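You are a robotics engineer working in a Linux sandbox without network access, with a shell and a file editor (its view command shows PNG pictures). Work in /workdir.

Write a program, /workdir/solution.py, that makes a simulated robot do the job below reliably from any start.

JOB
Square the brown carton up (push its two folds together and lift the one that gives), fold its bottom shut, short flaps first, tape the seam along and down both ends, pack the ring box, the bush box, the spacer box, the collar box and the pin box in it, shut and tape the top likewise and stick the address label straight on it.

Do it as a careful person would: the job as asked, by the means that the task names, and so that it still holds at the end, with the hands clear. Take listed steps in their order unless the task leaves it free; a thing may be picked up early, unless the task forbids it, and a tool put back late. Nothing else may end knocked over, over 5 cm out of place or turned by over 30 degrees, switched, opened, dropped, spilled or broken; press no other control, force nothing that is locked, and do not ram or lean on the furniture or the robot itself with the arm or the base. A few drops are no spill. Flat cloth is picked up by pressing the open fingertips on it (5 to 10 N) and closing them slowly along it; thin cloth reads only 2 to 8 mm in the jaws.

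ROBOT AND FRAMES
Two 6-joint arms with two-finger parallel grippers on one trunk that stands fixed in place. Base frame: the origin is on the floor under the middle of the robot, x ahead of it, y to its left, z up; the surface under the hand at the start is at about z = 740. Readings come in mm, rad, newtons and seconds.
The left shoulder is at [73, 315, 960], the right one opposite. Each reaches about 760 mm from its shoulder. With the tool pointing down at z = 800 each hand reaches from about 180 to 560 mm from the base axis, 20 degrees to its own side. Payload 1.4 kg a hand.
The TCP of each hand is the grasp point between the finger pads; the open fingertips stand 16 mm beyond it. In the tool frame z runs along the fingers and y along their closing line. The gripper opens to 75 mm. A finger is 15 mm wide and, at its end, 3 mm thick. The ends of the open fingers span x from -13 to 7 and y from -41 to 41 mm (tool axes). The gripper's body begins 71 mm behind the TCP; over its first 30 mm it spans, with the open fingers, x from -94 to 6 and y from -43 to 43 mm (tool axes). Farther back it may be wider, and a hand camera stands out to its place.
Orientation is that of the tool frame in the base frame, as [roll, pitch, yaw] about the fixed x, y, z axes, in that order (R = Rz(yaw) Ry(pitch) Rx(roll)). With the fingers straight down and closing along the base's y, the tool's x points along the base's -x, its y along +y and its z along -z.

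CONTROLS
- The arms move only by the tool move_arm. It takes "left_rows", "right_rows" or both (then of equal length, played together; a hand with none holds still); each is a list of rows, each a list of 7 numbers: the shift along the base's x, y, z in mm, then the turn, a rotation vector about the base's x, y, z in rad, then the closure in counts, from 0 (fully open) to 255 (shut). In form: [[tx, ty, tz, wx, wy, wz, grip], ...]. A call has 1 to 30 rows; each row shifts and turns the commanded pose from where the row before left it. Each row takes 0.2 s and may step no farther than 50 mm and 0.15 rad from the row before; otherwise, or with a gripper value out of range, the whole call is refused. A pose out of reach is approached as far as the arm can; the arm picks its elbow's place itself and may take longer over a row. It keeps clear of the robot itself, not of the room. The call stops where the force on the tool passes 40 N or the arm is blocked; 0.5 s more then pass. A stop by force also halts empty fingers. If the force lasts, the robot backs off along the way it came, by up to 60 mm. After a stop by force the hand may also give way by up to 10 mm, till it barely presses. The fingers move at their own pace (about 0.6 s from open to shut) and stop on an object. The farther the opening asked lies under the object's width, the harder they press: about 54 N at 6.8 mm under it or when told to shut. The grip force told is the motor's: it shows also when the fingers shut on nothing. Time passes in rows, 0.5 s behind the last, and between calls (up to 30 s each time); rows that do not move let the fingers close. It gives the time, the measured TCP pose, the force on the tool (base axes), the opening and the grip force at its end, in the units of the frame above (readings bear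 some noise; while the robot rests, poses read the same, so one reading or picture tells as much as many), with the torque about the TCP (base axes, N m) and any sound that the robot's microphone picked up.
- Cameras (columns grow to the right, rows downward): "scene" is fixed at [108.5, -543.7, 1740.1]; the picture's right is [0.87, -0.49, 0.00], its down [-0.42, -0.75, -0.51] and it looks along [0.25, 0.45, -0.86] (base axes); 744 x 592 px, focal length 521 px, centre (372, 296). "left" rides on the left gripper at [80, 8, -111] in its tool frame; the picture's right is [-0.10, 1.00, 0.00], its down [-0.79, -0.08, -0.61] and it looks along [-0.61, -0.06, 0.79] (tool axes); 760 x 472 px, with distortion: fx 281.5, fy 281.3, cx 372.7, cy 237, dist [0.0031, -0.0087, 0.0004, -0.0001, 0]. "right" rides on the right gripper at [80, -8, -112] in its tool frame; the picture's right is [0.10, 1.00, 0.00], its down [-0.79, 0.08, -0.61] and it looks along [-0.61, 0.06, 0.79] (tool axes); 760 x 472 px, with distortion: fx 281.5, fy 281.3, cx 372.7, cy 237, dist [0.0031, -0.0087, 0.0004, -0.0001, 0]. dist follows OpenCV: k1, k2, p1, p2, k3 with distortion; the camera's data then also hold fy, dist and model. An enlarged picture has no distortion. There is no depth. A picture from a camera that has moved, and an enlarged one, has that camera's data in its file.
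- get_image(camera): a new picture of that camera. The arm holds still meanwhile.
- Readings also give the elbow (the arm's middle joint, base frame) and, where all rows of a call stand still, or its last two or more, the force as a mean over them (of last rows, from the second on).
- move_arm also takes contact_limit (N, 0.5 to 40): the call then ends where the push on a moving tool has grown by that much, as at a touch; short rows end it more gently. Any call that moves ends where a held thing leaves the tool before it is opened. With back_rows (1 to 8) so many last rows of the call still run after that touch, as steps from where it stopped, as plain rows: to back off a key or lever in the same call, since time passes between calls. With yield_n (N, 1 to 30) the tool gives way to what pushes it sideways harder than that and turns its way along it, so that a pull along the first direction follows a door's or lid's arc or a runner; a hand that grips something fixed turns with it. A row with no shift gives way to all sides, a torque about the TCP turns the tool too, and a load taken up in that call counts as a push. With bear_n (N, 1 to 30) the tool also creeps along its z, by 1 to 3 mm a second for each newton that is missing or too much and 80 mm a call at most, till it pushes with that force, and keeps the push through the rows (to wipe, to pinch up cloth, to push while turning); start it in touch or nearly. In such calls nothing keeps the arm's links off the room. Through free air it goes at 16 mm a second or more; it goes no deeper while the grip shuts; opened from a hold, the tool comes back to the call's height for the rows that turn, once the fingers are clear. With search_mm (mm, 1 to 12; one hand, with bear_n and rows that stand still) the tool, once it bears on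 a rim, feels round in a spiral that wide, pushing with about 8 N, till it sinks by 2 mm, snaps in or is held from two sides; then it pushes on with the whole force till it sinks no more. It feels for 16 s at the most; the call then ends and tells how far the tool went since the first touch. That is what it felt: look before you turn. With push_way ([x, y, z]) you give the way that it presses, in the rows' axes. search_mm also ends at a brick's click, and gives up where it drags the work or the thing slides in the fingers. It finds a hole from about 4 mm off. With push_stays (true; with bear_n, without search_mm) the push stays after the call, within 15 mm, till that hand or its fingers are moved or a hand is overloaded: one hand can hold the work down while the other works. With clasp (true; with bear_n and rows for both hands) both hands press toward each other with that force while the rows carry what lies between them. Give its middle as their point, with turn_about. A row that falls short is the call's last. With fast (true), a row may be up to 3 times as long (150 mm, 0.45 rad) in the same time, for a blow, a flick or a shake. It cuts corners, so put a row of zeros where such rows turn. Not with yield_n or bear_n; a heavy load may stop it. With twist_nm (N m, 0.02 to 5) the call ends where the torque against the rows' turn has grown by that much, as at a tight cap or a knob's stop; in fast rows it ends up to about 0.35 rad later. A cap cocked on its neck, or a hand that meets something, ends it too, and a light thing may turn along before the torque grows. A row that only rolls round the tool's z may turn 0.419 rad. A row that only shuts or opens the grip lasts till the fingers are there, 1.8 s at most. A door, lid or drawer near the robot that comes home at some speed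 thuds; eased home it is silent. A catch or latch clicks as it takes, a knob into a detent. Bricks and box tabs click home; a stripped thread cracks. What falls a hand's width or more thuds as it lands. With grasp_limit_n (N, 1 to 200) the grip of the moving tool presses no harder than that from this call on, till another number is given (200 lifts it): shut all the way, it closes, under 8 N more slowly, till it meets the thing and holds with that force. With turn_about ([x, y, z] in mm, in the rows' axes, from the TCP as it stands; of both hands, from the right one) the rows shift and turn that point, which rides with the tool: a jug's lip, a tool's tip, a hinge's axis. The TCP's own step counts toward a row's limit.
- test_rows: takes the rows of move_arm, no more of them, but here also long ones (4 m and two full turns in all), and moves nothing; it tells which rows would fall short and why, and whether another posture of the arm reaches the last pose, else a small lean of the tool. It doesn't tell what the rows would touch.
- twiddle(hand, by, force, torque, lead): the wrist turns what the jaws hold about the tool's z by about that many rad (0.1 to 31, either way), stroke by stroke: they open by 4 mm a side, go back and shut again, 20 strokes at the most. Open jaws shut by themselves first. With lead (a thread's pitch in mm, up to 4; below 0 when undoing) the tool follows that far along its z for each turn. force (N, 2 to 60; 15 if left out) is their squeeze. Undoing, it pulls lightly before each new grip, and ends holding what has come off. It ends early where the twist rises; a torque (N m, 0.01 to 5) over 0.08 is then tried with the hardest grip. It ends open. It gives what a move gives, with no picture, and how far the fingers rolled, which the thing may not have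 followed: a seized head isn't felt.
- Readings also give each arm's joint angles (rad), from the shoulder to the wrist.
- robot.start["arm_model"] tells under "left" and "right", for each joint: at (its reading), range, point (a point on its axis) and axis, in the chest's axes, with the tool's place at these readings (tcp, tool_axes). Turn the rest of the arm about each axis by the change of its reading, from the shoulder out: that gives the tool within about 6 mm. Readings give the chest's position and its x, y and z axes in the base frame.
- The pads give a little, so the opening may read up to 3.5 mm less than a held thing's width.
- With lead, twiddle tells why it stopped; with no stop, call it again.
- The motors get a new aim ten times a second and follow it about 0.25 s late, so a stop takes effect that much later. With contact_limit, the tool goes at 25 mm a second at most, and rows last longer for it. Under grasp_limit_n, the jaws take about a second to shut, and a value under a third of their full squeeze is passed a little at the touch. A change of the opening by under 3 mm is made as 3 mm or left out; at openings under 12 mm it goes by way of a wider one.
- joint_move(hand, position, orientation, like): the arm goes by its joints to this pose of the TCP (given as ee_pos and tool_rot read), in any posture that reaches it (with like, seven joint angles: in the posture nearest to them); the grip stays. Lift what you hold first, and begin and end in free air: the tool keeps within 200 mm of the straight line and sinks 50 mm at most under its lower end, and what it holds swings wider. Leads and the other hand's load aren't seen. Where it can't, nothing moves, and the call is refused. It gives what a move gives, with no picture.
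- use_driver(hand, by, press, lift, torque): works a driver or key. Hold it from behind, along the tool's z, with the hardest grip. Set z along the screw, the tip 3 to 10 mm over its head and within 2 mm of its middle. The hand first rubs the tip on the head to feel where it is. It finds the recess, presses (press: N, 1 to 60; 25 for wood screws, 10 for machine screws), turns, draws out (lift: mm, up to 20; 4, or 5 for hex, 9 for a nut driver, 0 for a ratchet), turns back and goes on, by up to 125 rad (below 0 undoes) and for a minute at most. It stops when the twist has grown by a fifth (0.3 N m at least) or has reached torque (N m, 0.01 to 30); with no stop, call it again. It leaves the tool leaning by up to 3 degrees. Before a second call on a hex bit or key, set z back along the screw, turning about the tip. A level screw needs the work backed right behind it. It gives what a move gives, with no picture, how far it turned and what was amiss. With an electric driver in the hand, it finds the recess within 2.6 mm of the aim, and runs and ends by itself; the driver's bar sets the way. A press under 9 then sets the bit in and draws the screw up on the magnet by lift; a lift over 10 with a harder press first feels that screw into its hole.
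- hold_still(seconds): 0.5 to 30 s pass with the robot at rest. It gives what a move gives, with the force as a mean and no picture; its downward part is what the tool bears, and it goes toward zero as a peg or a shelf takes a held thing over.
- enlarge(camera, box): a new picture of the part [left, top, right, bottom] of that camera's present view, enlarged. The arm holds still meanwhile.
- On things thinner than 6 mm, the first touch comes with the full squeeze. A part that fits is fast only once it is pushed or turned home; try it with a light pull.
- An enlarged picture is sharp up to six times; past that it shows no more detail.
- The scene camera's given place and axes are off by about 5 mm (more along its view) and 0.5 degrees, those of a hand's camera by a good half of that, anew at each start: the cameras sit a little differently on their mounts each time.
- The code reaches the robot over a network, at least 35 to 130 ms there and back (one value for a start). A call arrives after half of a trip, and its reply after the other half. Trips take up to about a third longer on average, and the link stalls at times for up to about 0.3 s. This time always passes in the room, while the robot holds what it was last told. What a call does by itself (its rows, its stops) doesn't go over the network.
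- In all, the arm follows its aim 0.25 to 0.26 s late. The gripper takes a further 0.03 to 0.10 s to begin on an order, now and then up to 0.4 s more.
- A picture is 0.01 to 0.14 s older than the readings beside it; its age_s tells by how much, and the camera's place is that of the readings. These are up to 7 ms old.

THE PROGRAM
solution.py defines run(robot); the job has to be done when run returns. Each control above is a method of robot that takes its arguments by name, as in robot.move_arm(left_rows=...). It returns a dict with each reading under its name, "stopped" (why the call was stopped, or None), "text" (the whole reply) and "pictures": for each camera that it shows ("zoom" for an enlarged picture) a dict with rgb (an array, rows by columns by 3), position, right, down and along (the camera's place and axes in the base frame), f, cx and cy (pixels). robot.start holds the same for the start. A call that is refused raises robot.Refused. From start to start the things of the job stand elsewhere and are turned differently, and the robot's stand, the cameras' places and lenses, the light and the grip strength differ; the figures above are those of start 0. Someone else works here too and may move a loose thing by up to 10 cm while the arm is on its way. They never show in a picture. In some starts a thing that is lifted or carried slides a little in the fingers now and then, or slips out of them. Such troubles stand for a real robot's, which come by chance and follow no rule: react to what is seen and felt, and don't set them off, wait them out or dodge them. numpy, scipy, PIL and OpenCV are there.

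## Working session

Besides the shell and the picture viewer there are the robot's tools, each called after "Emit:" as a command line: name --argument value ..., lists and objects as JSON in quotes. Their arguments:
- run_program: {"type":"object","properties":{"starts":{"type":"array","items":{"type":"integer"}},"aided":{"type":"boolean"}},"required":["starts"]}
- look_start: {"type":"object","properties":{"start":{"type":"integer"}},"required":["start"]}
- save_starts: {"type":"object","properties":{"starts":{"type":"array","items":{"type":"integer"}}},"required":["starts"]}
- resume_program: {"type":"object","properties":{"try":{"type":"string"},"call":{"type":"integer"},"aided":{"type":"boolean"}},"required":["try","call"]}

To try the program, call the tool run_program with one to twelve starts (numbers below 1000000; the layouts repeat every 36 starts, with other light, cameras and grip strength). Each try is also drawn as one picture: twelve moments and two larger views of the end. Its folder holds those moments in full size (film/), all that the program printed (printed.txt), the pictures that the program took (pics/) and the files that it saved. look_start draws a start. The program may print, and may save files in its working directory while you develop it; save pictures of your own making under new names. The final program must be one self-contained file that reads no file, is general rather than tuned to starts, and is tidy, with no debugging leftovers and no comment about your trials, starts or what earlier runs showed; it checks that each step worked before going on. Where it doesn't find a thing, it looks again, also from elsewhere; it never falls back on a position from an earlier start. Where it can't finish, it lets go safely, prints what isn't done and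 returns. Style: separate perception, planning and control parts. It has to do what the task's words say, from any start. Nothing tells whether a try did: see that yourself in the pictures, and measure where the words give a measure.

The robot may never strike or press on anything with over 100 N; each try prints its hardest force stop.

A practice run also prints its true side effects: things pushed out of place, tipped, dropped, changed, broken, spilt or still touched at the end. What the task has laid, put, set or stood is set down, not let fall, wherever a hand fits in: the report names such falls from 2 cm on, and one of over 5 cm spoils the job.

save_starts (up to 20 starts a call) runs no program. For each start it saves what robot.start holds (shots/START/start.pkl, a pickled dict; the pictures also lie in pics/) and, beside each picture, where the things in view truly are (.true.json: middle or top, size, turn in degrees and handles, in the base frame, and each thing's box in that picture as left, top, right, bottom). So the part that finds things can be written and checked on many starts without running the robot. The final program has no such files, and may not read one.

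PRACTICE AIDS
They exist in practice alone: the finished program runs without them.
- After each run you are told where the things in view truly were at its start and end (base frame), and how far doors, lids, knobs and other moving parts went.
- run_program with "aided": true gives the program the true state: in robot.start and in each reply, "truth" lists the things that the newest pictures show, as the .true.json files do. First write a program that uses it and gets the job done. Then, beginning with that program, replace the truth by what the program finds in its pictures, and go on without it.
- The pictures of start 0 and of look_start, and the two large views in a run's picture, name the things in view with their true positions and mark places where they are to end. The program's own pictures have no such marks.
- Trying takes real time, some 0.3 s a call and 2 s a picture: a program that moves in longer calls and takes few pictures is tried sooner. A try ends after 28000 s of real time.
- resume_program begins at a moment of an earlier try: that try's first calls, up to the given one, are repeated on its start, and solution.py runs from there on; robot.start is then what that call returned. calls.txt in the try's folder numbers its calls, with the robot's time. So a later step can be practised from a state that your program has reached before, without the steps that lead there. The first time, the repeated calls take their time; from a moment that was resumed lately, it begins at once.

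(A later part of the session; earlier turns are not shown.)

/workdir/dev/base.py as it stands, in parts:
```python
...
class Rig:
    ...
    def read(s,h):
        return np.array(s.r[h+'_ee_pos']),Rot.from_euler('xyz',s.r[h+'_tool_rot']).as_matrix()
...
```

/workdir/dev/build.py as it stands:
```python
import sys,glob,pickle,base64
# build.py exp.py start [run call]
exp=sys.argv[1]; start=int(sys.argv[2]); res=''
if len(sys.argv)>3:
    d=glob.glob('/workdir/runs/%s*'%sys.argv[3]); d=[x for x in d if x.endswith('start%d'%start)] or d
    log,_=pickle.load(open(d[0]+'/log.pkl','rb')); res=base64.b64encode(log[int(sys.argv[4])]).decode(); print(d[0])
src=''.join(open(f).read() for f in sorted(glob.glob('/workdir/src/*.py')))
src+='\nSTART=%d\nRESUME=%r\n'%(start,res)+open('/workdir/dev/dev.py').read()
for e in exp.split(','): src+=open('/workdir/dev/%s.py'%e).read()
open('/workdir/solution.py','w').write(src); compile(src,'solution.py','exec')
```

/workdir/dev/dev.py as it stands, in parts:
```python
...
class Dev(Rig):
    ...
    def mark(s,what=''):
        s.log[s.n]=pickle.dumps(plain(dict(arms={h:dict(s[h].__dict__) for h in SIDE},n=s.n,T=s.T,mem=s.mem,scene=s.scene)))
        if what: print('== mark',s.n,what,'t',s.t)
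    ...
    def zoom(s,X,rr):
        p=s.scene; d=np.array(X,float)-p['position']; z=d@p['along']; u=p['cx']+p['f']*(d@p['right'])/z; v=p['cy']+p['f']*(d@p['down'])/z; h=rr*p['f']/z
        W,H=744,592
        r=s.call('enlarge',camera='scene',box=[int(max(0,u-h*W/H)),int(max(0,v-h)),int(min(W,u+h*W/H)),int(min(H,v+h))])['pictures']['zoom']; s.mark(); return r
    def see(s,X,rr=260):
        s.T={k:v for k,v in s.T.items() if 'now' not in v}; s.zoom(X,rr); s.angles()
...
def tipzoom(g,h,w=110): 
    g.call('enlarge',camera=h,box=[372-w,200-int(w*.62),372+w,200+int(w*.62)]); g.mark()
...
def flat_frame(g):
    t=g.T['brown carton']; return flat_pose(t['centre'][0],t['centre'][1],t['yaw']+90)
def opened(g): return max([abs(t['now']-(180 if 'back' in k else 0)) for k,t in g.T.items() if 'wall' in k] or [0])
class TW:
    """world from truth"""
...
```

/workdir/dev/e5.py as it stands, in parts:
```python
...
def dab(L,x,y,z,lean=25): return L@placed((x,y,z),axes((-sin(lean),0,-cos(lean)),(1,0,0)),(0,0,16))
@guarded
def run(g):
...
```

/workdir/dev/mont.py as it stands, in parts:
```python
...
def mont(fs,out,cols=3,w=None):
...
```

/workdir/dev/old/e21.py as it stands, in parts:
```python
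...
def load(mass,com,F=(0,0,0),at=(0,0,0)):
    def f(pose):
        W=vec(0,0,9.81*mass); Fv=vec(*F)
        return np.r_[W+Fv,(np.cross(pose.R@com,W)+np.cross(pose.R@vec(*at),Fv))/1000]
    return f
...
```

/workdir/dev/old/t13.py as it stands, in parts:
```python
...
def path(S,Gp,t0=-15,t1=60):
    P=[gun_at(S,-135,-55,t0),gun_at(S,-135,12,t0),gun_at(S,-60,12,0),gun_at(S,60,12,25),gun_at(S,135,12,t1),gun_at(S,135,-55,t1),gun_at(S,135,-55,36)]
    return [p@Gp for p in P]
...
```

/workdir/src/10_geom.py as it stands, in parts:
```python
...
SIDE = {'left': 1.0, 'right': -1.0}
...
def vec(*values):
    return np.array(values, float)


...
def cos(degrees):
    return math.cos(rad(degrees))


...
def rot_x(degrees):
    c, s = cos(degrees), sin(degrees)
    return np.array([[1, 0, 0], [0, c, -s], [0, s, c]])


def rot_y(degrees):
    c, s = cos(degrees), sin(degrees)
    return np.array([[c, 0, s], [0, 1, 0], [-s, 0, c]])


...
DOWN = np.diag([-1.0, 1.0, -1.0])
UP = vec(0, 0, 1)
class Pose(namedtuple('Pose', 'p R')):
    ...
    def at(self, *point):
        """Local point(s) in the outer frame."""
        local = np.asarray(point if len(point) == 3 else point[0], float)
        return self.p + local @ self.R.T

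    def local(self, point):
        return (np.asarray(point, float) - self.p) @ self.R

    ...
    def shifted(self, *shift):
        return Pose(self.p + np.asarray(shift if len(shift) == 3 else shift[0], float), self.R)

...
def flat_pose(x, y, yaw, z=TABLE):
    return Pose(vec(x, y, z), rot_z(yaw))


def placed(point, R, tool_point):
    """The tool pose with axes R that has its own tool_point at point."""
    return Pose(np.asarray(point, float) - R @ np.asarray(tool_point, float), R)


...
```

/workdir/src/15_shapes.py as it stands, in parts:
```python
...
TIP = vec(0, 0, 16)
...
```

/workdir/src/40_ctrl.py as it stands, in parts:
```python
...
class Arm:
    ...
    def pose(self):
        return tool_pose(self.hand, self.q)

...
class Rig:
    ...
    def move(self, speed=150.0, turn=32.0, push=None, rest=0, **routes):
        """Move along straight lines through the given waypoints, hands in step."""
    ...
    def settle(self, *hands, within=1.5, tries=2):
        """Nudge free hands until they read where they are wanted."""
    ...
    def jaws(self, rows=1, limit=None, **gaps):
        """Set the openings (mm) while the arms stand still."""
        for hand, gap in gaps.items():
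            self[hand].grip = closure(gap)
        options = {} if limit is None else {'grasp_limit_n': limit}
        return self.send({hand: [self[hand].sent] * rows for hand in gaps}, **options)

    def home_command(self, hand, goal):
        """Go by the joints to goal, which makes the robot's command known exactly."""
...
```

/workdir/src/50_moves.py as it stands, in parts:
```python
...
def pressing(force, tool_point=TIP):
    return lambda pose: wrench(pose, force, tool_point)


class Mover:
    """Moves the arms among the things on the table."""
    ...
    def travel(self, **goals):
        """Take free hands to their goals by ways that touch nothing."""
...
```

```bash
cd /workdir && for r in 015 016 017 018 019 020 021 022; do echo "### $r"; cut -c1-170 runs/${r}_start6/printed.txt | head -40; done; ls runs/017_start6/pics runs/018_start6/pics runs/019_start6/pics | grep png | tr '\n' ' '
```

```text
### 015
F 5 [ 6.6  2.6 -1.4] [-1.3 -6.  -3.8] [ 424.8 -244.3  778.2]
   #18 bb=0 lb=0 bt=0 ft=0 lt=0 bw=178 lw=2 [423.0, 51.0, 748.0] [240.0, 101.0, 4.0] -89.0 3
F 9 [ 4.8  6.2 -2. ] [-1.  -9.9 -3.8] [ 425.6 -242.9  778.3]
   #22 bb=0 lb=0 bt=0 ft=0 lt=0 bw=178 lw=2 [423.0, 51.0, 748.0] [240.0, 101.0, 4.0] -89.0 3
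F 13 [ 5.   9.4 -1.3] [ -0.7 -13.3  -4.4] [ 425.8 -241.   780.7]
   #26 bb=0 lb=0 bt=0 ft=0 lt=0 bw=178 lw=2 [423.0, 51.0, 749.0] [240.0, 101.0, 4.0] -89.0 3
F 17 [ 3.7 14.2 -2. ] [ -0.3 -17.4  -3.8] [ 428.1 -239.9  781.3]
   #30 bb=0 lb=0 bt=0 ft=0 lt=0 bw=178 lw=2 [424.0, 52.0, 749.0] [240.0, 101.0, 4.0] -88.0 3
F 21 [ 5.8 17.5 -1.9] [ -1.1 -20.3  -3.5] [ 428.3 -238.3  782.5]
   #34 bb=0 lb=0 bt=0 ft=0 lt=0 bw=178 lw=2 [424.0, 52.0, 749.0] [240.0, 101.0, 4.0] -88.0 4
F 25 [ 3.2 21.4 -1.6] [ -0.6 -24.6  -2.5] [ 430.4 -236.6  784.8]
   #38 bb=0 lb=0 bt=0 ft=0 lt=0 bw=178 lw=2 [424.0, 52.0, 750.0] [240.0, 101.0, 4.0] -88.0 4
40 L [421.6 176.8 754.7] e [-0.7  0.1 -0.6] dq [-0.2  0.1  0.   0.1 -0.4  0.3] g0
40 R [ 428.9 -230.9  835.4] e [ 1.1 -5.6 -1.9] dq [-0.4  0.2 -0.1 -0.1  1.1  0.1] g0
   #41 bb=0 fb=0 lb=0 bt=0 ft=0 lt=0 bw=178 lw=2 [419.0, 57.0, 765.0] [240.0, 101.0, 4.0] -87.0 11
42 L [420.9 188.7 754.3] e [ 0.1 12.2 -0.6] dq [-0.5 -0.2  0.   0.8  3.  -0.2] g0
42 R [ 426.7 -206.3  879.8] e [ -0.5 -18.4  -2.5] dq [-1.3  0.1  0.   1.   3.1 -0.1] g0
   #43 bb=0 fb=0 lb=0 rb=-0 ft=0 lt=0 bw=178 lw=2 [415.0, 73.0, 778.0] [240.0, 101.0, 4.0] -87.0 18
44 L [421.7 199.5 753.9] e [ 1.  21.8 -0.4] dq [-1.1 -0.6 -0.   1.4  5.  -1. ] g0
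44 R [ 423.4 -183.2  909.9] e [ -2.8 -45.8  -1.7] dq [-3.1 -0.8  0.5  3.6  7.6 -0.4] g0
   #45 lb=0 rb=-0 ft=0 lt=0 rt=-0 bw=178 lw=2 rw=2 [415.0, 87.0, 787.0] [240.0, 101.0, 4.0] -88.0 22
46 L [422.6 214.6 752.4] e [ 1.8 35.7 -1.1] dq [-2.  -0.8 -0.4  2.6  7.8 -1.9] g0
46 R [ 423.2 -155.3  927.5] e [ -2.  -75.5   5.9] dq [-4.4 -2.3  0.4  7.7 12.8  0. ] g0
   #47 lb=0 rb=-0 ft=-0 lt=0 rt=-0 bw=178 lw=2 rw=2 [416.0, 105.0, 792.0] [240.0, 101.0, 4.0] -88.0 25
== mark 47 square t 61.7
48 R [ 422.3 -170.4  914.1] e [ -2.9 -30.6  -7.5] dq [-1.4 -0.2  0.8  2.   6.6 -0.2] g0
   #49 lb=0 rb=-0 ft=-0 lt=0 rt=-0 bw=178 lw=2 rw=2 [416.0, 101.0, 788.0] [240.0, 101.0, 4.0] -88.0 23
   #51 lb=0 rb=-0 ft=-0 lt=0 rt=-0 bw=178 lw=2 rw=2 [416.0, 100.0, 788.0] [240.0, 101.0, 4.0] -88.0 23
### 016
32 L [425.1 183.6 754.1] e [ 1.4  5.1 -0.8] dq [ 0.2  0.8 -1.8  2.1  2.4  0.1] g0
32 R [ 421.3 -203.5  865. ] e [-1.7 -5.7 -9.4] dq [-0.3  1.2  0.3 -0.3  1.1 -0.2] g0
   #33 bb=0 lb=0 rb=-0 bt=0 ft=0 lt=0 rt=-0 bw=149 lw=31 [417.0, 62.0, 749.0] [240.0, 101.0, 4.0] -88.0 3
[-0.4 -5.5 -3.9]
34 L [424.2 183.5 753.3] e [ 1.2  3.6 -0.9] dq [ 0.5  0.7 -1.7  1.9  2.6 -0.3] g0
34 R [ 421.3 -152.3  901.9] e [-1.7 -2.3 -6.1] dq [-0.1  0.6  0.5 -0.2  0.3  0.1] g0
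   #35 bb=0 lb=0 rb=-0 ft=0 lt=0 rt=-0 bw=120 lw=60 rw=60 [415.0, 59.0, 742.0] [240.0, 101.0, 4.0] -88.0 0
[-4.3 -5.3  0. ]
36 L [425.6 179.5 753.6] e [ 2.6 -2.2  0.5] dq [ 0.7  0.4 -1.3  0.9  1.1  0.6] g0
36 R [418.7 -78.  923.8] e [-4.3  0.9  0.1] dq [-0.  -0.6  1.  -0.3 -0.9 -1. ] g0
   #37 bb=0 lb=0 rb=-0 ft=0 lt=4 rt=-0 bw=90 lw=90 rw=90 [417.0, 52.0, 743.0] [240.0, 101.0, 4.0] -88.0 1
[-9.2 -7.2 -1.6]
== mark 37 square t 43.9
38 R [421.1 -83.8 924.2] e [-1.9  5.   0.6] dq [ 0.1 -0.   0.3 -0.5 -1.7 -0.4] g0
   #39 bb=0 lb=0 rb=-0 ft=0 lt=2 rt=-0 bw=91 lw=89 rw=89 [417.0, 52.0, 743.0] [240.0, 101.0, 4.0] -88.0 1
40 R [ 423.7 -104.7  921.9] e [ 0.7  4.1 -1.7] dq [-0.1  0.3  0.3 -1.  -1.6 -0.2] g0
   #41 bb=0 lb=0 rb=-0 ft=0 lt=2 rt=-0 bw=98 lw=82 rw=82 [417.0, 52.0, 743.0] [240.0, 101.0, 4.0] -88.0 1
42 R [ 420.3 -134.8  915. ] e [-2.7  4.  -8.7] dq [ 0.1  0.8  1.1 -1.1 -1.4  0. ] g0
   #43 bb=0 lb=0 rb=-0 ft=0 lt=2 rt=-0 bw=108 lw=72 rw=72 [416.0, 50.0, 743.0] [240.0, 101.0, 4.0] -88.0 1
   #45 bb=0 lb=0 rb=-0 ft=0 lt=1 rt=-0 bw=108 lw=72 rw=72 [416.0, 50.0, 743.0] [240.0, 101.0, 4.0] -88.0 1
### 017
46 R [ 420.6 -167.5  897.9] e [-2.8 -3.2  3.3] dq [-0.4 -0.8  0.3  0.7  0.  -0.1] g0
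   #47 lb=0 rb=-0 ft=0 lt=1 rt=-0 bw=121 lw=59 rw=59 [416.0, 50.0, 743.0] [240.0, 101.0, 4.0] -88.0 0
48 R [ 421.8 -192.8  878.7] e [-2.5 -4.3  1.1] dq [-0.5 -0.6  0.6  0.2  0.2 -0.3] g0
   #49 lb=0 rb=-0 ft=0 lt=1 rt=-0 bw=132 lw=48 rw=48 [416.0, 51.0, 742.0] [240.0, 101.0, 4.0] -88.0 0
50 L [388.1 185.3 750.3] e [ 4.  -0.4  0.6] dq [ 0.8 -0.1 -1.3  0.9  2.   0.1] g0
  !! reach right [419.  -35.3 911.6] [ 29.8  32.8  78.8  66.   85.6 117.8] 0.1
51 R [409.4 -38.  920.4] e [-9.6 -2.7  8.8] dq [-0.2 -1.1 -0.1  2.1 -0.9 -4. ] g0
   #52 bb=0 lb=0 rb=-0 lt=11 rt=-0 bw=78 lw=102 rw=102 [400.0, 55.0, 742.0] [240.0, 101.0, 4.0] -82.0 0
[-9.  -7.   1.7]
  !! reach right [419.  -35.3 911.6] [ 29.8  32.8  78.8  66.   85.6 117.8] 0.1
53 R [417.1 -84.1 923.4] e [-3.9 10.   6.6] dq [ 0.2 -0.5  0.  -0.1 -3.2 -0.4] g0
   #54 bb=0 lb=0 rb=-0 lt=2 rt=-0 bw=92 lw=88 rw=88 [400.0, 54.0, 742.0] [240.0, 101.0, 4.0] -82.0 0
55 R [ 422.4 -133.5  911.9] e [-0.1  3.9  4.8] dq [-0.4 -0.4  0.  -0.1 -2.2 -0.3] g0
   #56 bb=0 lb=0 rb=-0 lt=2 rt=-0 bw=110 lw=70 rw=70 [400.0, 54.0, 742.0] [240.0, 101.0, 4.0] -82.0 0
57 R [ 427.9 -175.6  888.7] e [3.9 1.1 2. ] dq [-0.4 -0.4  0.4 -1.3 -1.1  0.1] g0
   #58 bb=0 lb=0 rb=-0 lt=1 rt=-0 bw=127 lw=53 rw=53 [400.0, 55.0, 742.0] [240.0, 101.0, 4.0] -82.0 0
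  !! reach right [418.9 -33.5 911.1] [ 30.   33.   78.6  66.   85.6 118.1] -0.1
59 R [408.7  -4.4 895.9] e [-9.  -4.9 -1.6] dq [-0.4  0.1  0.2  1.  -0.3 -8.2] g0
   #60 lb=0 rb=-0 bt=-3 lt=7 rt=-0 bw=51 lw=129 rw=129 [401.0, 22.0, 749.0] [240.0, 101.0, 4.0] -85.0 3
[-8.8 -8.  -0.5]
  !! reach right [417.7   0.5 897.5] [ 33.9  37.5  74.5  65.3  85.8 122. ] -4.1
61 R [416.2 -80.7 920.4] e [-4.8 13.4  3.6] dq [ 0.5 -0.1  0.3 -0.7 -3.7 -0.6] g0
   #62 lb=0 rb=-0 bt=-1 lt=1 rt=-0 bw=78 lw=102 rw=102 [394.0, 17.0, 742.0] [240.0, 101.0, 4.0] -87.0 0
63 R [ 418.2 -123.   922.5] e [-4.4 14.4 15.3] dq [ 0.2 -1.  -0.8  1.  -4.9 -0.9] g0
   #64 lb=0 rb=-0 bt=-1 lt=1 rt=-0 bw=92 lw=88 rw=88 [394.0, 17.0, 742.0] [240.0, 101.0, 4.0] -87.0 0
65 R [ 419.3 -168.   911.9] e [-4.6  8.7 25.2] dq [-0.6 -2.3 -1.3  3.  -4.8 -1.1] g0
   #66 lb=0 rb=-0 bt=-1 lt=1 rt=-0 bw=108 lw=72 rw=72 [394.0, 17.0, 742.0] [240.0, 101.0, 4.0] -87.0 0
   #68 lb=0 rb=-0 bt=-1 lt=1 rt=-0 bw=126 lw=54 rw=54 [398.0, 53.0, 742.0] [240.0, 101.0, 4.0] -86.0 0
### 018
38 R [ 420.1 -112.8  959.3] e [-2.9  6.  -9.4] dq [ 0.4  0.5  1.7 -1.6 -1.4  0.3] g0
   #39 bb=0 fb=0 lb=0 bt=0 ft=0 lt=1 bw=157 lw=23 [413.0, 47.0, 742.0] [240.0, 101.0, 4.0] -90.0 0
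   #41 bb=0 fb=0 lb=0 bt=0 ft=0 lt=1 bw=157 lw=23 [413.0, 47.0, 742.0] [240.0, 101.0, 4.0] -90.0 0
42 L [421.3 196.3 852.1] e [ -1.7 -10.4  -1. ] dq [ 1.1  1.5 -1.6  1.4 -1.5 -0. ] g0
   #43 bb=0 fb=0 lb=0 bt=0 ft=0 lt=1 bw=157 lw=23 [413.0, 47.0, 742.0] [240.0, 101.0, 4.0] -90.0 0
   #45 bb=0 lb=0 rb=-0 bt=0 ft=0 lt=1 bw=157 lw=23 [413.0, 47.0, 742.0] [240.0, 101.0, 4.0] -90.0 0
### 019
   #39 bb=0 lb=0 rb=-0 bt=0 lt=4 rt=-0 bw=89 lw=91 rw=91 [417.0, 51.0, 743.0] [240.0, 101.0, 4.0] -88.0 1
40 R [ 420.2 -112.6  959.1] e [-2.8  6.2 -9.6] dq [ 0.4  0.6  1.6 -1.5 -1.5  0.3] g0
   #41 bb=0 fb=0 lb=0 bt=0 ft=0 lt=1 bw=146 lw=34 [413.0, 47.0, 742.0] [240.0, 101.0, 4.0] -90.0 0
42 L [421.7 196.8 901.4] e [-1.3 -9.9 -1.6] dq [ 1.1  1.7 -1.6  1.5 -1.2 -0. ] g0
   #43 bb=0 lb=0 bt=0 lt=1 rt=-0 bw=146 lw=34 rw=34 [413.0, 47.0, 742.0] [240.0, 101.0, 4.0] -90.0 0
  !! reach right [248.5 -84.4 967.5] [ 71.2 -25.4 142.7  38.  140.9 134.4] -16.4
  !! 44 right hand out of reach, approached as far as the arm can: row 15 (row 15: the arm would meet the robot's body; short by 19.0 mm and 0.0 rad)
44 R [236.7 -91.  845.7] e [0. 0. 0.] dq [-0.  0. -0.  0. -0. -0.] g0
  ?? near  right {'plate': -14} zmin 805
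  !! reach right [287.1 -84.4 827.8] [ 60.6   6.7 162.4 -24.  135.5 120.5] -2.6
  !! 45 right hand out of reach, approached as far as the arm can: row 1 (row 1: the arm would meet the robot's body; short by 9.0 mm and 0.035 rad)
45 R [238.  -87.9 846.3] e [0. 0. 0.] dq [-0.  0. -0. -0. -0.  0.] g0
   #46 bb=0 fb=0 lb=0 rb=-0 lt=1 bw=146 lw=34 rw=34 [413.0, 47.0, 742.0] [240.0, 101.0, 4.0] -90.0 0
  !! reach right [287.1 -84.4 827.8] [ 60.6   6.7 162.4 -24.  135.5 120.5] -2.6
  !! 47 right hand out of reach, approached as far as the arm can: row 1 (row 1: the arm would meet the robot's body; short by 12.0 mm and 0.052 rad)
47 R [238.  -88.  845.6] e [0. 0. 0.] dq [ 0.  0. -0.  0. -0.  0.] g0
   #48 bb=0 fb=0 lb=0 rb=-0 lt=1 bw=146 lw=34 rw=34 [413.0, 47.0, 742.0] [240.0, 101.0, 4.0] -90.0 0
  !! reach right [292.8 -84.4 880.1] [ 53.6 -10.2 149.2  12.  123.3 119.7] -1.8
  !! 49 right hand out of reach, approached as far as the arm can: row 9 (row 9: the arm would meet the robot's body; short by 9.0 mm and 0.017 rad)
49 R [281.  -92.8 832.5] e [0. 0. 0.] dq [-0. -0. -0.  0. -0. -0.] g0
   #50 bb=0 fb=0 lb=0 rb=-0 lt=1 bw=155 lw=25 rw=25 [413.0, 47.0, 742.0] [240.0, 101.0, 4.0] -90.0 0
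  !! reach right [287.1 -84.4 827.8] [ 60.6   6.7 162.4 -24.  135.5 120.5] -2.6
  !! 51 right hand out of reach, approached as far as the arm can: row 1 (row 1: the arm would meet the robot's body; short by 9.0 mm and 0.017 rad)
51 R [282.8 -91.4 834.8] e [0. 0. 0.] dq [-0.  0. -0. -0. -0. -0.] g0
   #52 bb=0 fb=0 lb=0 rb=-0 lt=1 bw=155 lw=25 rw=25 [413.0, 47.0, 742.0] [240.0, 101.0, 4.0] -90.0 0
  !! reach right [298.5 -84.4 889.1] [ 50.8 -10.3 145.   17.7 119.6 118.3] -0.4
  !! 53 right hand out of reach, approached as far as the arm can: row 12 (row 12: the arm would meet the robot's body; short by 5.0 mm and 0.017 rad)
53 R [275.5 -93.2 832.1] e [0. 0. 0.] dq [ 0.  0. -0. -0. -0. -0.] g0
   #54 bb=0 fb=0 lb=0 rb=-0 lt=1 bw=156 lw=24 rw=24 [413.0, 47.0, 742.0] [240.0, 101.0, 4.0] -90.0 0
  !! reach right [287.1 -84.4 827.8] [ 60.6   6.7 162.4 -24.  135.5 120.5] -2.6
  !! 55 right hand out of reach, approached as far as the arm can: row 1 (row 1: the arm would meet the robot's body; short by 8.0 mm and 0.017 rad)
55 R [278.8 -91.7 834.8] e [0. 0. 0.] dq [ 0. -0. -0.  0. -0.  0.] g0
   #56 bb=0 fb=0 lb=0 rb=-0 lt=1 bw=156 lw=24 rw=24 [413.0, 47.0, 742.0] [240.0, 101.0, 4.0] -90.0 0
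  !! reach right [303.6 -84.4 895.2] [ 48.6  -9.7 141.7  21.6 116.8 117.2] 0.8
  !! 57 right hand out of reach, approached as far as the arm can: row 18 (row 18: the arm would meet the robot's body; short by 11.0 mm and 0.017 rad)
57 R [278.7 -90.  834.3] e [0. 0. 0.] dq [-0. -0. -0.  0. -0. -0.] g0
   #58 bb=0 fb=0 lb=0 rb=-0 lt=1 bw=156 lw=24 rw=24 [413.0, 47.0, 742.0] [240.0, 101.0, 4.0] -90.0 0
  !! reach right [287.1 -84.4 827.8] [ 60.6   6.7 162.4 -24.  135.5 120.5] -2.6
  !! 59 right hand out of reach, approached as far as the arm can: row 1 (row 1: the arm would meet the robot's body; short by 12.0 mm and 0.017 rad)
59 R [280.6 -89.3 836.6] e [0. 0. 0.] dq [ 0. -0. -0.  0. -0.  0.] g0
### 020
38 L [404.4 186.6 760.1] e [19.5 -2.4 12.2] dq [ 0.8 -1.8 -2.4  0.1  0.6 -1.2] g0
   #39 bb=0 lb=0 rb=-0 bt=0 lt=1 rt=-0 bw=86 lw=94 rw=94 [406.0, 53.0, 748.0] [240.0, 101.0, 4.0] -85.0 3
  !! reach right [420.  -33.1 909.2] [ 28.9  32.2  81.2  63.   82.9 117.2] 0.8
40 R [414.5  -4.4 902.8] e [-4.5  0.9  3.7] dq [-0.3 -0.5  0.3 -0.5 -1.1 -6.6] g0
   #41 bb=0 lb=0 rb=-0 bt=-2 lt=6 rt=-0 bw=54 lw=126 rw=126 [403.0, 37.0, 753.0] [240.0, 101.0, 4.0] -87.0 5
[-8.4 -7.   0.9]
  !! reach right [419.   -5.3 899.1] [ 32.3  35.6  78.1  62.3  83.1 120.5] -2.5
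42 R [408.6  14.9 889.9] e [ -8.7 -28.2  24.7] dq [ -2.2  -3.2  -0.9   6.6   1.3 -11.8] g0
   #43 lb=0 rb=-0 bt=-6 lt=10 rt=-0 bw=45 lw=135 rw=135 [401.0, 33.0, 755.0] [240.0, 101.0, 4.0] -89.0 6
[ -9.4 -15.7  10.6]
  !! reach right [417.3  13.  890.2] [ 34.4  37.9  76.3  61.5  83.3 122.7] -4.7
44 R [408.3 -15.4 913.3] e [ -9.1   1.6 -11.9] dq [ 0.1  1.2  0.8 -0.4 -1.1 -5.2] g0
   #45 lb=0 rb=-0 bt=-1 ft=0 lt=2 rt=-0 bw=64 lw=116 rw=116 [393.0, 42.0, 745.0] [240.0, 101.0, 4.0] -91.0 3
46 R [414.4 -71.  945.4] e [-2.9  5.9 -9.8] dq [ 0.3  0.9  1.1 -1.3 -1.5 -0.1] g0
   #47 bb=0 lb=0 bt=-1 ft=0 lt=1 rt=-0 bw=98 lw=82 rw=82 [387.0, 46.0, 742.0] [240.0, 101.0, 4.0] -93.0 0
   #49 bb=0 lb=0 bt=-1 ft=0 lt=1 rt=-0 bw=98 lw=82 rw=82 [387.0, 46.0, 742.0] [240.0, 101.0, 4.0] -93.0 0
50 L [384.9 245.8 846. ] e [-0.  -8.2 -1.8] dq [ 1.3  1.2 -1.   0.8 -0.5 -0.1] g0
   #51 bb=0 lb=0 rb=-0 bt=-1 lt=1 rt=-0 bw=98 lw=82 rw=82 [387.0, 46.0, 742.0] [240.0, 101.0, 4.0] -93.0 0
   #53 bb=0 lb=0 rb=-0 bt=-1 lt=1 rt=-0 bw=98 lw=82 rw=82 [387.0, 46.0, 742.0] [240.0, 101.0, 4.0] -93.0 0
### 021
3 R [ 399.3 -386.2  869.5] e [-0.9 -0.1  0.5] dq [-0.1 -0.5  0.6 -0.4 -0.2 -0.4] g75
4 R [ 401.  -385.5  870.2] e [0.8 0.7 1.2] dq [ 0.  -0.5  0.4 -0.5 -0.2  0.1] g50
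5 R [ 399.9 -385.7  770.5] e [-0.3  0.4  1.5] dq [-0.1 -0.4  0.3 -0.1 -0.2  0.4] g50
6 R [ 402.1 -387.2  767.7] e [ 1.9 -1.1 -1.3] dq [-0.1  0.2 -0.1 -0.5 -0.1 -0.4] g50
7 R [ 400.5 -386.3  769.2] e [ 0.3 -0.1  0.2] dq [ 0.   0.1 -0.2  0.2  0.  -0.2] g50
8 R [ 399.8 -386.7  769.1] e [-0.4 -0.5  0.1] dq [ 0.   0.2 -0.3  0.4  0.3  0.2] g22
   #9 bb=0 rb=-0 bt=0 rt=-0 bw=178 [502.0, 14.0, 742.0] [240.0, 101.0, 4.0] -88.0 0
   gun {'name': 'red tape gun', 'centre': [484.0, -371.0, 769.0], 'size': [307.0, 125.0, 58.0], 'yaw': -4.0, 'tilt': 0, 'foot_top_z': [740.0, 798.0], 'handles': [[390.0, 
10 R [ 385.4 -384.6  843.1] e [-14.8   1.5 -15.9] dq [0.1 2.8 0.6 1.5 1.  0.3] g22
   #11 bb=0 rb=-0 bt=0 rt=-0 bw=178 [502.0, 14.0, 742.0] [240.0, 101.0, 4.0] -88.0 0
   gun {'name': 'red tape gun', 'centre': [468.0, -369.0, 835.0], 'size': [307.0, 125.0, 58.0], 'yaw': -4.0, 'tilt': 5, 'foot_top_z': [792.0, 878.0], 'handles': [[373.0, 
time_s: 14.1
left_ee_pos: [228.9, 502.6, 989.0]
left_tool_rot: [3.133, -0.007, -3.136]
left_force: [0.4, -0.7, 0.8]
left_mean force: [0.11, 0.22, 0.11]
left_moment: [0.01, 0.01, 0.0]
left_finger_gap: 75.0
left_grasp_force: 0.1
left_joint angles: [-0.756, 0.082, 0.0, 1.705, 1.354, 1.581, -0.749]
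left_elbow: [90.0, 328.8, 1222.9]
right_ee_pos: [385.8, -380.4, 848.7]
right_tool_rot: [-3.135, -0.082, 3.037]
right_force: [-1.0, -1.4, -7.9]
right_mean force: [-0.43, -0.64, -8.16]
right_moment: [0.0, 0.37, 0.04]
right_finger_gap: 21.8
right_grasp_force: 53.9
right_joint angles: [-0.218, 0.583, 0.0, 1.618, 1.021, 1.588, -0.113]
right_elbow: [220.9, -335.9, 1179.9]
chest position: [0.1, -0.0, 960.0]
chest axes: [[1.0, 0.0, -0.0001], [0.0, 1.0, 0.0001], [0.0001, -0.0001, 1.0]]
13 R [ 322.4 -259.7  849.1] e [-11.   -0.3  -9.9] dq [-0.   1.8  0.6  0.7  0.  -0.8] g22
   #14 bb=0 fb=0 lb=0 rb=-0 bt=0 rt=-0 bw=178 [502.0, 14.0, 742.0] [240.0, 101.0, 4.0] -88.0 0
   gun {'name': 'red tape gun', 'centre': [366.0, -328.0, 845.0], 'size': [307.0, 125.0, 58.0], 'yaw': -70.0, 'tilt': 3, 'foot_top_z': [808.0, 881.0], 'handles': [[318.0,
15 R [ 329.  -260.9  769.9] e [-4.4 -1.5  0.9] dq [ 0.2 -0.4  0.1  1.1  0.9  0.7] g22
   #16 bb=0 fb=0 lb=0 rb=-0 bt=0 rt=-0 bw=178 [502.0, 14.0, 742.0] [240.0, 101.0, 4.0] -88.0 0
   gun {'name': 'red tape gun', 'centre': [373.0, -330.0, 769.0], 'size': [307.0, 125.0, 58.0], 'yaw': -71.0, 'tilt': 1, 'foot_top_z': [739.0, 799.0], 'handles': [[326.0,
17 R [ 331.1 -260.9  765.6] e [-2.3 -1.5 -3.4] dq [ 0.2  0.4  0.4 -0.3  0.9  0.8] g50
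18 R [ 332.5 -260.6  885.5] e [-0.9 -1.2 -3.5] dq [ 0.2  0.4  0.3 -0.2  0.8  0.7] g50
### 022
24 R [ 337.  -289.9  767.3] e [-2.8  0.4 -1.7] dq [ 0.1  0.1  0.4 -0.1 -0.1 -0.2] g50
25 R [ 345.1 -289.8  770.2] e [5.2 0.5 1.2] dq [-0.2  0.  -0.4 -0.5 -0.1 -0.1] g50
26 R [ 334.2 -291.5  767.5] e [-5.6 -1.2 -1.5] dq [-0.1  0.   0.5  0.5 -0.1 -0.2] g50
27 R [ 333.9 -291.6  767.3] e [-5.9 -1.3 -1.7] dq [-0.1  0.   0.5  0.5 -0.1 -0.3] g22
   #28 bb=0 fb=0 rb=-0 bt=0 rt=-0 bw=178 rw=2 [502.0, 14.0, 742.0] [240.0, 101.0, 4.0] -88.0 0
   gun {'centre': [369.0, -332.0, 769.0], 'yaw': -70.0, 'tilt': 0, 'foot_top_z': [740.0, 798.0], 'handles': [[322.0, -249.0, 769.0]]} []
29 R [ 336.3 -289.6  914.7] e [-3.5  0.7 -4.3] dq [-0.1  0.3  0.6 -0.  -0.6  0. ] g22
   #30 bb=0 fb=0 rb=-0 bt=0 rt=-0 bw=178 rw=2 [502.0, 14.0, 742.0] [240.0, 101.0, 4.0] -88.0 0
   gun {'centre': [367.0, -330.0, 915.0], 'yaw': -71.0, 'tilt': 1, 'foot_top_z': [884.0, 946.0], 'handles': [[320.0, -248.0, 916.0]]} []
31 R [ 487.3 -179.2 1011.3] e [ 0.4 -0.  -5.6] dq [-0.2  0.3 -0.2  1.4 -0.5 -0.3] g22
31 L [490.9 100.9 816.2] e [0.9 1.7 3.1] dq [-0.1 -0.9  0.7 -0.5  0.4 -0.4] g75
32 L [494.4  99.2 817.4] e [4.4 0.1 4.3] dq [-0.  -0.7  0.  -0.7  0.4  0.3] g0
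33 R [ 486.7 -179.8 1013.6] e [-0.3 -0.6 -3.2] dq [ 0.1  0.2 -0.   0.5  0.3 -0.1] g22
34 R [ 487.2 -178.6 1016.8] e [ 0.3  0.6 -0. ] dq [ 0.1  0.2 -0.  -0.3 -0.  -0.1] g22
   #35 fb=0 lb=0 ft=0 lt=0 bw=178 lw=2 [502.0, 14.0, 742.0] [240.0, 101.0, 4.0] -88.0 0
   gun {'centre': [489.0, -202.0, 971.0], 'yaw': -84.0, 'tilt': 90, 'foot_top_z': [809.0, 1134.0], 'handles': [[486.0, -168.0, 1060.0]]} []
[ 487.6 -179.1  824. ] [ 5.8  1.6 -4. ]
36 L [473.7 111.5 755.4] e [-16.3  12.3  -9.7] dq [-0.3 -0.1  1.8  2.5  2.5 -0.2] g0
== mark 36 ready t 49.1
37 R [ 486.3 -176.4  959.9] e [-0.7  2.8  1. ] dq [ 0.2 -0.3 -0.   0.3 -0.4 -0.2] g22
   #38 fb=0 lb=0 ft=0 lt=0 bw=178 lw=2 rw=2 [502.0, 14.0, 742.0] [240.0, 101.0, 4.0] -88.0 0
   roller [-77.8   0.4  13. ] F [ 2.  -0.5  2.4]
   gun {'centre': [490.0, -200.0, 916.0], 'yaw': -82.0, 'tilt': 90, 'foot_top_z': [753.0, 1079.0], 'handles': [[486.0, -166.0, 1005.0]]} []
39 R [ 484.1 -177.5  956.6] e [-2.8  1.7 -2.3] dq [ 0.2 -0.   0.6 -0.4 -0.4 -0.3] g22
   #40 fb=0 lb=0 ft=0 lt=0 bw=178 lw=2 rw=2 [502.0, 14.0, 742.0] [240.0, 101.0, 4.0] -88.0 0
   roller [-79.2   3.3   9.8] F [1.5 0.4 4.6]
   gun {'centre': [487.0, -201.0, 914.0], 'yaw': -82.0, 'tilt': 90, 'foot_top_z': [751.0, 1076.0], 'handles': [[483.0, -167.0, 1002.0]]} []
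41 R [ 483.2 -152.9  956.5] e [-1.1 -3.6 -2.3] dq [-0.2 -0.   0.4  0.   0.2 -0.9] g22
   #42 bb=0 fb=0 lb=0 ft=0 lt=0 bw=178 lw=2 [502.0, 14.0, 742.0] [240.0, 101.0, 4.0] -88.0 0
   roller [-56.9   2.7   9.7] F [-3.8 -5.4  3.7]
   gun {'centre': [486.0, -178.0, 914.0], 'yaw': -84.0, 'tilt': 90, 'foot_top_z': [751.0, 1077.0], 'handles': [[483.0, -143.0, 1002.0]]} []
43 R [ 479.4 -103.8  957.2] e [-0.6 -4.3 -1.7] dq [-0.2 -0.2  0.4  0.3  0.3 -1.1] g22
   #44 bb=0 fb=0 lb=0 ft=0 lt=0 bw=178 lw=2 [502.0, 14.0, 742.0] [240.0, 101.0, 4.0] -88.0 0
   roller [-8.7  2.3 10.4] F [-3.7 -4.9  3.4]
   gun {'centre': [482.0, -129.0, 914.0], 'yaw': -84.0, 'tilt': 90, 'foot_top_z': [751.0, 1077.0], 'handles': [[479.0, -93.0, 1002.0]]} []
45 R [475.9 -55.1 956.8] e [ 0.3 -5.4 -2.1] dq [-0.4 -0.2  0.4  0.6  0.2 -1.1] g22
   #46 bb=0 fb=0 lb=0 ft=0 lt=0 bw=178 lw=2 [502.0, 14.0, 742.0] [240.0, 101.0, 4.0] -88.0 0
   roller [39.5  2.1 10. ] F [-4.3 -5.9  3.9]
   gun {'centre': [479.0, -80.0, 914.0], 'yaw': -85.0, 'tilt': 90, 'foot_top_z': [751.0, 1077.0], 'handles': [[476.0, -44.0, 1002.0]]} []
== mark 46 laid t 57.8
060_zoom.png 062_zoom.png 064_zoom.png 068_zoom.png 071_zoom.png 073_zoom.png 075_zoom.png 078_zoom.png 080_zoom.png 082_zoom.png 085_zoom.png 088_zoom.png 050_zoom.png 052_zoom.png 055_zoom.png 057_zoom.png 060_zoom.png 051_zoom.png 054_zoom.png 056_zoom.png 058_zoom.png 062_zoom.png 064_zoom.png 066_zoom.png 068_zoom.png 071_zoom.png 073_zoom.png 076_zoom.png 078_zoom.png 081_zoom.png 
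```

```bash
cd /workdir && cat > dev/e6.py <<'E'
def fin(K,h,y,z,lean,gap=0,pt=None):
    s=SIDE[h]
    return K@placed((0,y,z),rot_x(-s*lean)@DOWN,pt if pt is not None else TIP)
def dragto(g,M,K,G):
    def T(K,z): return {'left':K@placed((0,70,z),rot_y(-12)@DOWN,TIP),'right':K@placed((0,-200,z),rot_y(-12)@DOWN,TIP)}
    g.jaws(left=0,right=0); M.travel(**T(K,40)); M.move(50,**T(K,14))
    P={h:pressing(-5*UP) for h in SIDE}
    M.move(40,push=P,rest=1,**T(K,9)); M.move(80,push=P,**T(G,9)); M.move(60,**T(G,50))
@guarded
def run(g):
    W=TW(g); M=Mover(g,W); K=flat_frame(g)
    for h in SIDE: g.home_command(h,g[h].pose.shifted(10,0,10))
    dragto(g,M,K,flat_pose(405,50,0)); g.see(K.at(0,-80,0),300); K=flat_frame(g); g.mark('dragged')
E
cat > dev/e7.py <<'E'
def fin(K,h,y,z,lean,pt):
    return K@placed((0,y,z),rot_x(-SIDE[h]*lean)@DOWN,pt)
def trial(g,M,K,bl,mode):
    L=lambda y,z=0: fin(K,'left',y,z,bl,(0,3,16))
    if mode=='closed':
        gap=0; R=lambda y,z: fin(K,'right',y-2,z-12,10,(0,3,16))
    else:
        gap,b=mode; R=lambda y,z: fin(K,'right',y+gap*cos(b),z,b,(0,gap/2,16))
    g.jaws(left=0,right=gap)
    M.move(left=L(140,40),right=R(-300,50)); 
    y0=-302 if gap==0 else -296
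    M.move(50,left=L(135,4),right=R(y0,17)); g.settle(*SIDE)
    P=lambda F,z,dl=2,dr=0:{'left':pressing(K.R@vec(0,-F,-dl-F*z/410)),'right':pressing(K.R@vec(0,F,F*z/410-dr))}
    M.move(30,push=P(0,0,2,1.5),rest=1,left=L(133),right=R(y0,13))
    M.move(30,push=P(7,0,2,1),rest=2,left=L(124),right=R(-290,13))
    print('touch',K.local(g['left'].pose.at(TIP)),K.local(g['right'].pose.at(TIP)),g['right'].opening); tipzoom(g,'right',70); tipzoom(g,'left',70)
    for F in (7,10,13,16,20,24):
        M.move(40,push=P(F,35),rest=2,left=L(124),right=R(-288,45))
        print('F',F,K.local(g['left'].pose.at(TIP)),K.local(g['right'].pose.at(TIP)))
        g.see(K.at(0,-80,0),300)
        if opened(g)>5: break
    M.move(40,push=P(4,0),left=L(124),right=R(-290,14))
    M.move(40,left=L(140,3),right=R(-300,14)); M.move(left=L(140,40),right=R(-300,50)); g.see(K.at(0,-80,0),300)
@guarded
def run(g):
    W=TW(g); M=Mover(g,W)
    for bl,mode in ((35,'closed'),(35,(14,20)),(50,'closed'),(50,(14,20))):
        print('#####',bl,mode); trial(g,M,flat_frame(g),bl,mode); g.mark('trial')
E
cat > dev/e8.py <<'E'
_r7=run
E
python3 - <<'E'
a=open('/workdir/dev/e6.py').read().split('@guarded')[0]
b=open('/workdir/dev/e7.py').read().replace("    for bl,mode in","    K=flat_frame(g)\n    for h in SIDE: g.home_command(h,g[h].pose.shifted(10,0,10))\n    dragto(g,M,K,flat_pose(405,50,0)); g.see(K.at(0,-80,0),300); g.mark('dragged')\n    for bl,mode in")
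open('/workdir/dev/e8.py','w').write(a+b)
E
python3 dev/build.py e8 6
```

```text
(no output)
```

Emit:
run_program --starts '[6]' --aided true

```text
start 6: the program ran to its end; ended at 103 s after 105 calls; force stops 0; side effects: none; picture: runs/056_start6/film.png
truly, at the start (base frame, mm): brown carton middle [502.0, 14.0, 742.0], turned -88.0 degrees; ring box middle [533.0, 234.0, 760.0], turned -174.0 degrees; brown carton inside top [457.0, 13.0, 828.0], turned -88.0 degrees; bush box middle [364.0, 417.0, 757.0], turned -82.0 degrees; spacer box middle [357.0, 302.0, 755.0], turned 174.0 degrees; collar box middle [513.0, 358.0, 756.0], turned 44.0 degrees; pin box middle [321.0, -524.0, 754.0], turned 103.0 degrees; address label middle [632.0, 310.0, 815.0], turned -103.0 degrees; red tape gun middle [484.0, -373.0, 769.0], turned -3.0 degrees; brown carton right bottom flap middle [417.0, -193.0, 745.0], turned to -0.0 degrees (shut 90.0, open 0.0); brown carton back bottom flap middle [412.0, -158.0, 752.0], turned to 0.0 degrees (shut 90.0, open 0.0); delivery note pad middle [530.0, 470.0, 746.0], turned -93.0 degrees; twine spool middle [610.0, -570.0, 785.0], turned -90.0 degrees; brown carton back wall middle [506.0, -156.0, 752.0], turned to 178.0 degrees (shut 90.0, open 0.0); brown carton right top flap middle [597.0, -188.0, 745.0], turned to -0.0 degrees (shut 90.0, open 0.0)
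truly, at the end (base frame, mm): brown carton middle [418.0, 62.0, 742.0], turned -97.0 degrees; ring box middle [545.0, 211.0, 760.0], turned -156.0 degrees; brown carton inside top [374.0, 67.0, 828.0], turned -97.0 degrees; bush box middle [364.0, 417.0, 757.0], turned -82.0 degrees; spacer box middle [357.0, 302.0, 755.0], turned 174.0 degrees; collar box middle [513.0, 358.0, 756.0], turned 44.0 degrees; pin box middle [321.0, -524.0, 754.0], turned 103.0 degrees; address label middle [632.0, 310.0, 815.0], turned -103.0 degrees; brown carton right wall middle [393.0, -142.0, 745.0], turned to 2.0 degrees (shut 90.0, open 0.0); brown carton right top flap middle [483.0, -152.0, 745.0], turned to -0.0 degrees (shut 90.0, open 0.0); brown carton back wall middle [398.0, -107.0, 752.0], turned to 178.0 degrees (shut 90.0, open 0.0); brown carton left wall middle [422.0, 97.0, 749.0], turned to 2.0 degrees (shut 90.0, open 0.0); brown carton back top flap middle [491.0, -118.0, 751.0], turned to 0.1 degrees (shut 90.0, open 0.0); brown carton left bottom flap middle [333.0, 108.0, 749.0], turned to 0.0 degrees (shut 90.0, open 0.0); brown carton right bottom flap middle [304.0, -131.0, 745.0], turned to 0.0 degrees (shut 90.0, open 0.0); brown carton left top flap middle [511.0, 86.0, 748.0], turned to 0.3 degrees (shut 90.0, open 0.0)
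truly, parts that move: brown carton right bottom flap turns from 90 (shut) to 0 (open) degrees: -0 at the start, -0 to -0 on the way, 0 at the end; brown carton back bottom flap turns from 90 (shut) to 0 (open) degrees: 0 at the start, 0 to 0.1 on the way, 0.1 at the end; brown carton back wall turns from 90 (shut) to 0 (open) degrees: 178 at the start, 165.4 to 178 on the way, 178 at the end; brown carton right top flap turns from 90 (shut) to 0 (open) degrees: -0 at the start, -0.1 to -0 on the way, -0 at the end; brown carton left wall turns from 90 (shut) to 0 (open) degrees: 2 at the start, 2 to 14.7 on the way, 2 at the end; brown carton left bottom flap turns from 90 (shut) to 0 (open) degrees: 0 at the start, 0 to 0 on the way, 0 at the end; brown carton back top flap turns from 90 (shut) to 0 (open) degrees: 0 at the start, 0 to 0.1 on the way, 0.1 at the end; brown carton left top flap turns from 90 (shut) to 0 (open) degrees: 0 at the start, 0 to 0.5 on the way, 0.3 at the end
 bb=0 lb=0 rb=-0 bt=0 lt=0 rt=-0 bw=178 lw=2 [422.0, 57.0, 752.0] [240.0, 101.0, 4.0] -89.0 5
F 20 [ -1.6 117.7   0.1] [   0.1 -270.    47. ]
   #52 bb=0 lb=0 rb=-0 bt=0 lt=0 rt=-0 bw=165 lw=15 [422.0, 57.0, 742.0] [240.0, 101.0, 4.0] -89.0 0
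   #56 lb=0 rb=-0 bt=0 lt=0 rt=-0 bw=178 lw=2 [422.0, 56.0, 742.0] [240.0, 101.0, 4.0] -89.0 0
== mark 56 trial t 57.6
##### 50 closed
touch [  3.9 114.1   9.8] [  -5.3 -277.7   -0.3] 0.0
F 7 [  3.5 115.6   8.2] [  -8.7 -275.4   33.4]
   #66 fb=0 lb=0 rb=-0 ft=0 lt=0 rt=-0 bw=178 lw=2 [421.0, 72.0, 751.0] [240.0, 101.0, 4.0] -90.0 5
F 10 [  2.5 114.7   8.2] [  -7.1 -275.7   35.2]
   #68 fb=0 lb=0 rb=-0 ft=0 lt=0 rt=-0 bw=178 lw=2 [421.0, 71.0, 752.0] [240.0, 101.0, 4.0] -90.0 5
F 13 [  3.1 113.6   9.2] [  -9.  -274.1   36. ]
   #70 fb=0 lb=0 rb=-0 ft=0 lt=0 rt=-0 bw=178 lw=2 [421.0, 72.0, 752.0] [240.0, 101.0, 4.0] -90.0 5
F 16 [  3.3 112.3  10. ] [ -12.8 -271.8   37.2]
   #72 fb=0 lb=0 rb=-0 ft=0 lt=0 rt=-0 bw=178 lw=2 [420.0, 73.0, 752.0] [240.0, 101.0, 4.0] -91.0 5
F 20 [  3.9 110.7  11.9] [ -17.4 -269.4   39.6]
   #74 fb=0 lb=0 rb=-0 ft=0 lt=0 rt=-0 bw=178 lw=2 [419.0, 74.0, 753.0] [240.0, 101.0, 4.0] -92.0 5
F 24 [  5.8 109.   13.4] [ -25.  -265.4   41.8]
   #76 fb=0 lb=0 rb=-0 ft=-0 lt=0 rt=-0 bw=178 lw=2 [419.0, 77.0, 753.0] [240.0, 101.0, 4.0] -93.0 6
   #80 fb=0 lb=0 rb=0 lt=0 rt=-0 bw=178 lw=2 [424.0, 73.0, 742.0] [240.0, 101.0, 4.0] -91.0 0
== mark 80 trial t 79.8
##### 50 (14, 20)
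touch [  0.6 122.3   1. ] [  -1.7 -278.1   10.1] 14.6
F 7 [ -4.9 105.1   4.4] [  -1.7 -251.9   50.2]
   #91 bb=0 lb=0 rb=0 bt=0 lt=0 rt=-0 bw=178 lw=2 [416.0, 64.0, 742.0] [240.0, 101.0, 4.0] -96.0 0
F 10 [ -4.  103.7   7.3] [  -1.8 -245.6   55.4]
   #93 bb=0 lb=0 rb=0 bt=0 lt=0 rt=-0 bw=178 lw=2 [416.0, 63.0, 742.0] [240.0, 101.0, 4.0] -96.0 0
F 13 [-3.8 98.8 11.7] [  -4.6 -234.8   59.3]
   #95 bb=0 lb=0 rb=0 bt=0 lt=0 rt=-0 bw=178 lw=2 [417.0, 63.0, 742.0] [240.0, 101.0, 4.0] -96.0 0
F 16 [-4.5 89.6 17.1] [  -7.  -222.8   64.9]
   #97 bb=0 lb=0 rb=0 bt=0 lt=0 rt=-0 bw=178 lw=2 [417.0, 62.0, 742.0] [240.0, 101.0, 4.0] -96.0 0
F 20 [-6.2 78.5 23.1] [ -11.8 -207.6   72.5]
   #99 bb=0 lb=0 rb=0 bt=0 lt=0 rt=-0 bw=178 lw=2 [417.0, 62.0, 742.0] [240.0, 101.0, 4.0] -96.0 0
F 24 [-7.9 69.1 30.3] [ -15.1 -190.8   80.3]
   #101 bb=0 fb=0 lb=0 bt=0 lt=0 rt=-0 bw=178 lw=2 [417.0, 62.0, 742.0] [240.0, 101.0, 4.0] -96.0 0
   #105 lb=0 rb=0 bt=0 lt=0 rt=-0 bw=178 lw=2 [418.0, 62.0, 742.0] [240.0, 101.0, 4.0] -97.0 0
== mark 105 trial t 103.0
```

```bash
cd /workdir && head -32 runs/056_start6/printed.txt | cut -c1-150; python3 - <<'E'
import glob,json,sys
sys.path.insert(0,'dev'); from mont import mont
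fs=sorted(glob.glob('runs/056_start6/pics/*zoom.png'))
fs=[f for f in fs if 'dist' in open(f[:-3]+'json').read() or json.load(open(f[:-3]+'json'))['position'][2]<1200]
print(fs); mont(fs,'view/m.png',4,470)
E
```

```text
   #9 bb=0 fb=0 lb=0 rb=0 lt=0 rt=-0 bw=178 lw=2 [419.0, 48.0, 742.0] [240.0, 101.0, 4.0] -89.0 0
== mark 9 dragged t 13.6
##### 35 closed
touch [ -3.2 117.    2.7] [  -0.6 -288.7    0.6] 0.0
F 7 [ -3.  118.4   2.4] [   1.1 -287.4   32.3]
   #19 lb=0 rb=0 bt=0 lt=0 rt=-0 bw=178 lw=2 [419.0, 51.0, 751.0] [240.0, 101.0, 4.0] -89.0 4
F 10 [ -2.9 117.4   2.5] [   1.5 -286.6   33.7]
   #21 lb=0 rb=0 bt=0 lt=0 rt=-0 bw=178 lw=2 [419.0, 51.0, 751.0] [240.0, 101.0, 4.0] -89.0 5
F 13 [ -2.9 117.1   2.8] [   0.2 -285.8   33.5]
   #23 lb=0 rb=0 bt=0 lt=0 rt=-0 bw=178 lw=2 [419.0, 51.0, 751.0] [240.0, 101.0, 4.0] -89.0 5
F 16 [ -3.1 116.5   3. ] [   0.2 -285.4   34.1]
   #25 lb=0 rb=0 bt=0 lt=0 rt=-0 bw=178 lw=2 [419.0, 51.0, 751.0] [240.0, 101.0, 4.0] -89.0 5
F 20 [ -2.8 115.3   4. ] [   0.  -283.7   34.3]
   #27 lb=0 rb=-0 bt=0 lt=0 rt=-0 bw=178 lw=2 [419.0, 52.0, 751.0] [240.0, 101.0, 4.0] -89.0 5
F 24 [ -3.5 114.4   3.5] [  -0.7 -282.3   34.5]
   #29 lb=0 rb=-0 bt=0 lt=0 rt=-0 bw=178 lw=2 [419.0, 52.0, 751.0] [240.0, 101.0, 4.0] -89.0 5
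   #33 lb=0 rb=-0 bt=0 lt=0 rt=-0 bw=178 lw=2 [420.0, 52.0, 742.0] [240.0, 101.0, 4.0] -89.0 0
== mark 33 trial t 36.0
##### 35 (14, 20)
touch [ -2.1 120.2   0.4] [  -1.8 -277.6    8.1] 14.6
F 7 [  0.2 121.4  -0.4] [  -0.1 -276.    44. ]
   #44 bb=0 lb=0 rb=-0 bt=0 lt=0 rt=-0 bw=178 lw=2 [423.0, 57.0, 752.0] [240.0, 101.0, 4.0] -89.0 5
F 10 [ -1.3 120.1  -0.3] [   0.3 -275.5   44.5]
   #46 bb=0 lb=0 rb=-0 bt=0 lt=0 rt=-0 bw=178 lw=2 [422.0, 57.0, 752.0] [240.0, 101.0, 4.0] -89.0 5
F 13 [ -1.6 119.4  -0.3] [   0.4 -275.    45.5]
   #48 bb=0 lb=0 rb=-0 bt=0 lt=0 rt=-0 bw=178 lw=2 [422.0, 57.0, 752.0] [240.0, 101.0, 4.0] -89.0 5
F 16 [ -1.6 119.1  -0.1] [   0.2 -273.6   45.7]
   #50 bb=0 lb=0 rb=-0 bt=0 lt=0 rt=-0 bw=178 lw=2 [422.0, 57.0, 752.0] [240.0, 101.0, 4.0] -89.0 5
F 20 [ -1.6 117.7   0.1] [   0.1 -270.    47. ]
   #52 bb=0 lb=0 rb=-0 bt=0 lt=0 rt=-0 bw=165 lw=15 [422.0, 57.0, 742.0] [240.0, 101.0, 4.0] -89.0 0
   #56 lb=0 rb=-0 bt=0 lt=0 rt=-0 bw=178 lw=2 [422.0, 56.0, 742.0] [240.0, 101.0, 4.0] -89.0 0
== mark 56 trial t 57.6
['runs/056_start6/pics/019_zoom.png', 'runs/056_start6/pics/020_zoom.png', 'runs/056_start6/pics/048_zoom.png', 'runs/056_start6/pics/049_zoom.png', 'runs/056_start6/pics/074_zoom.png', 'runs/056_start6/pics/075_zoom.png', 'runs/056_start6/pics/103_zoom.png', 'runs/056_start6/pics/104_zoom.png']
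```

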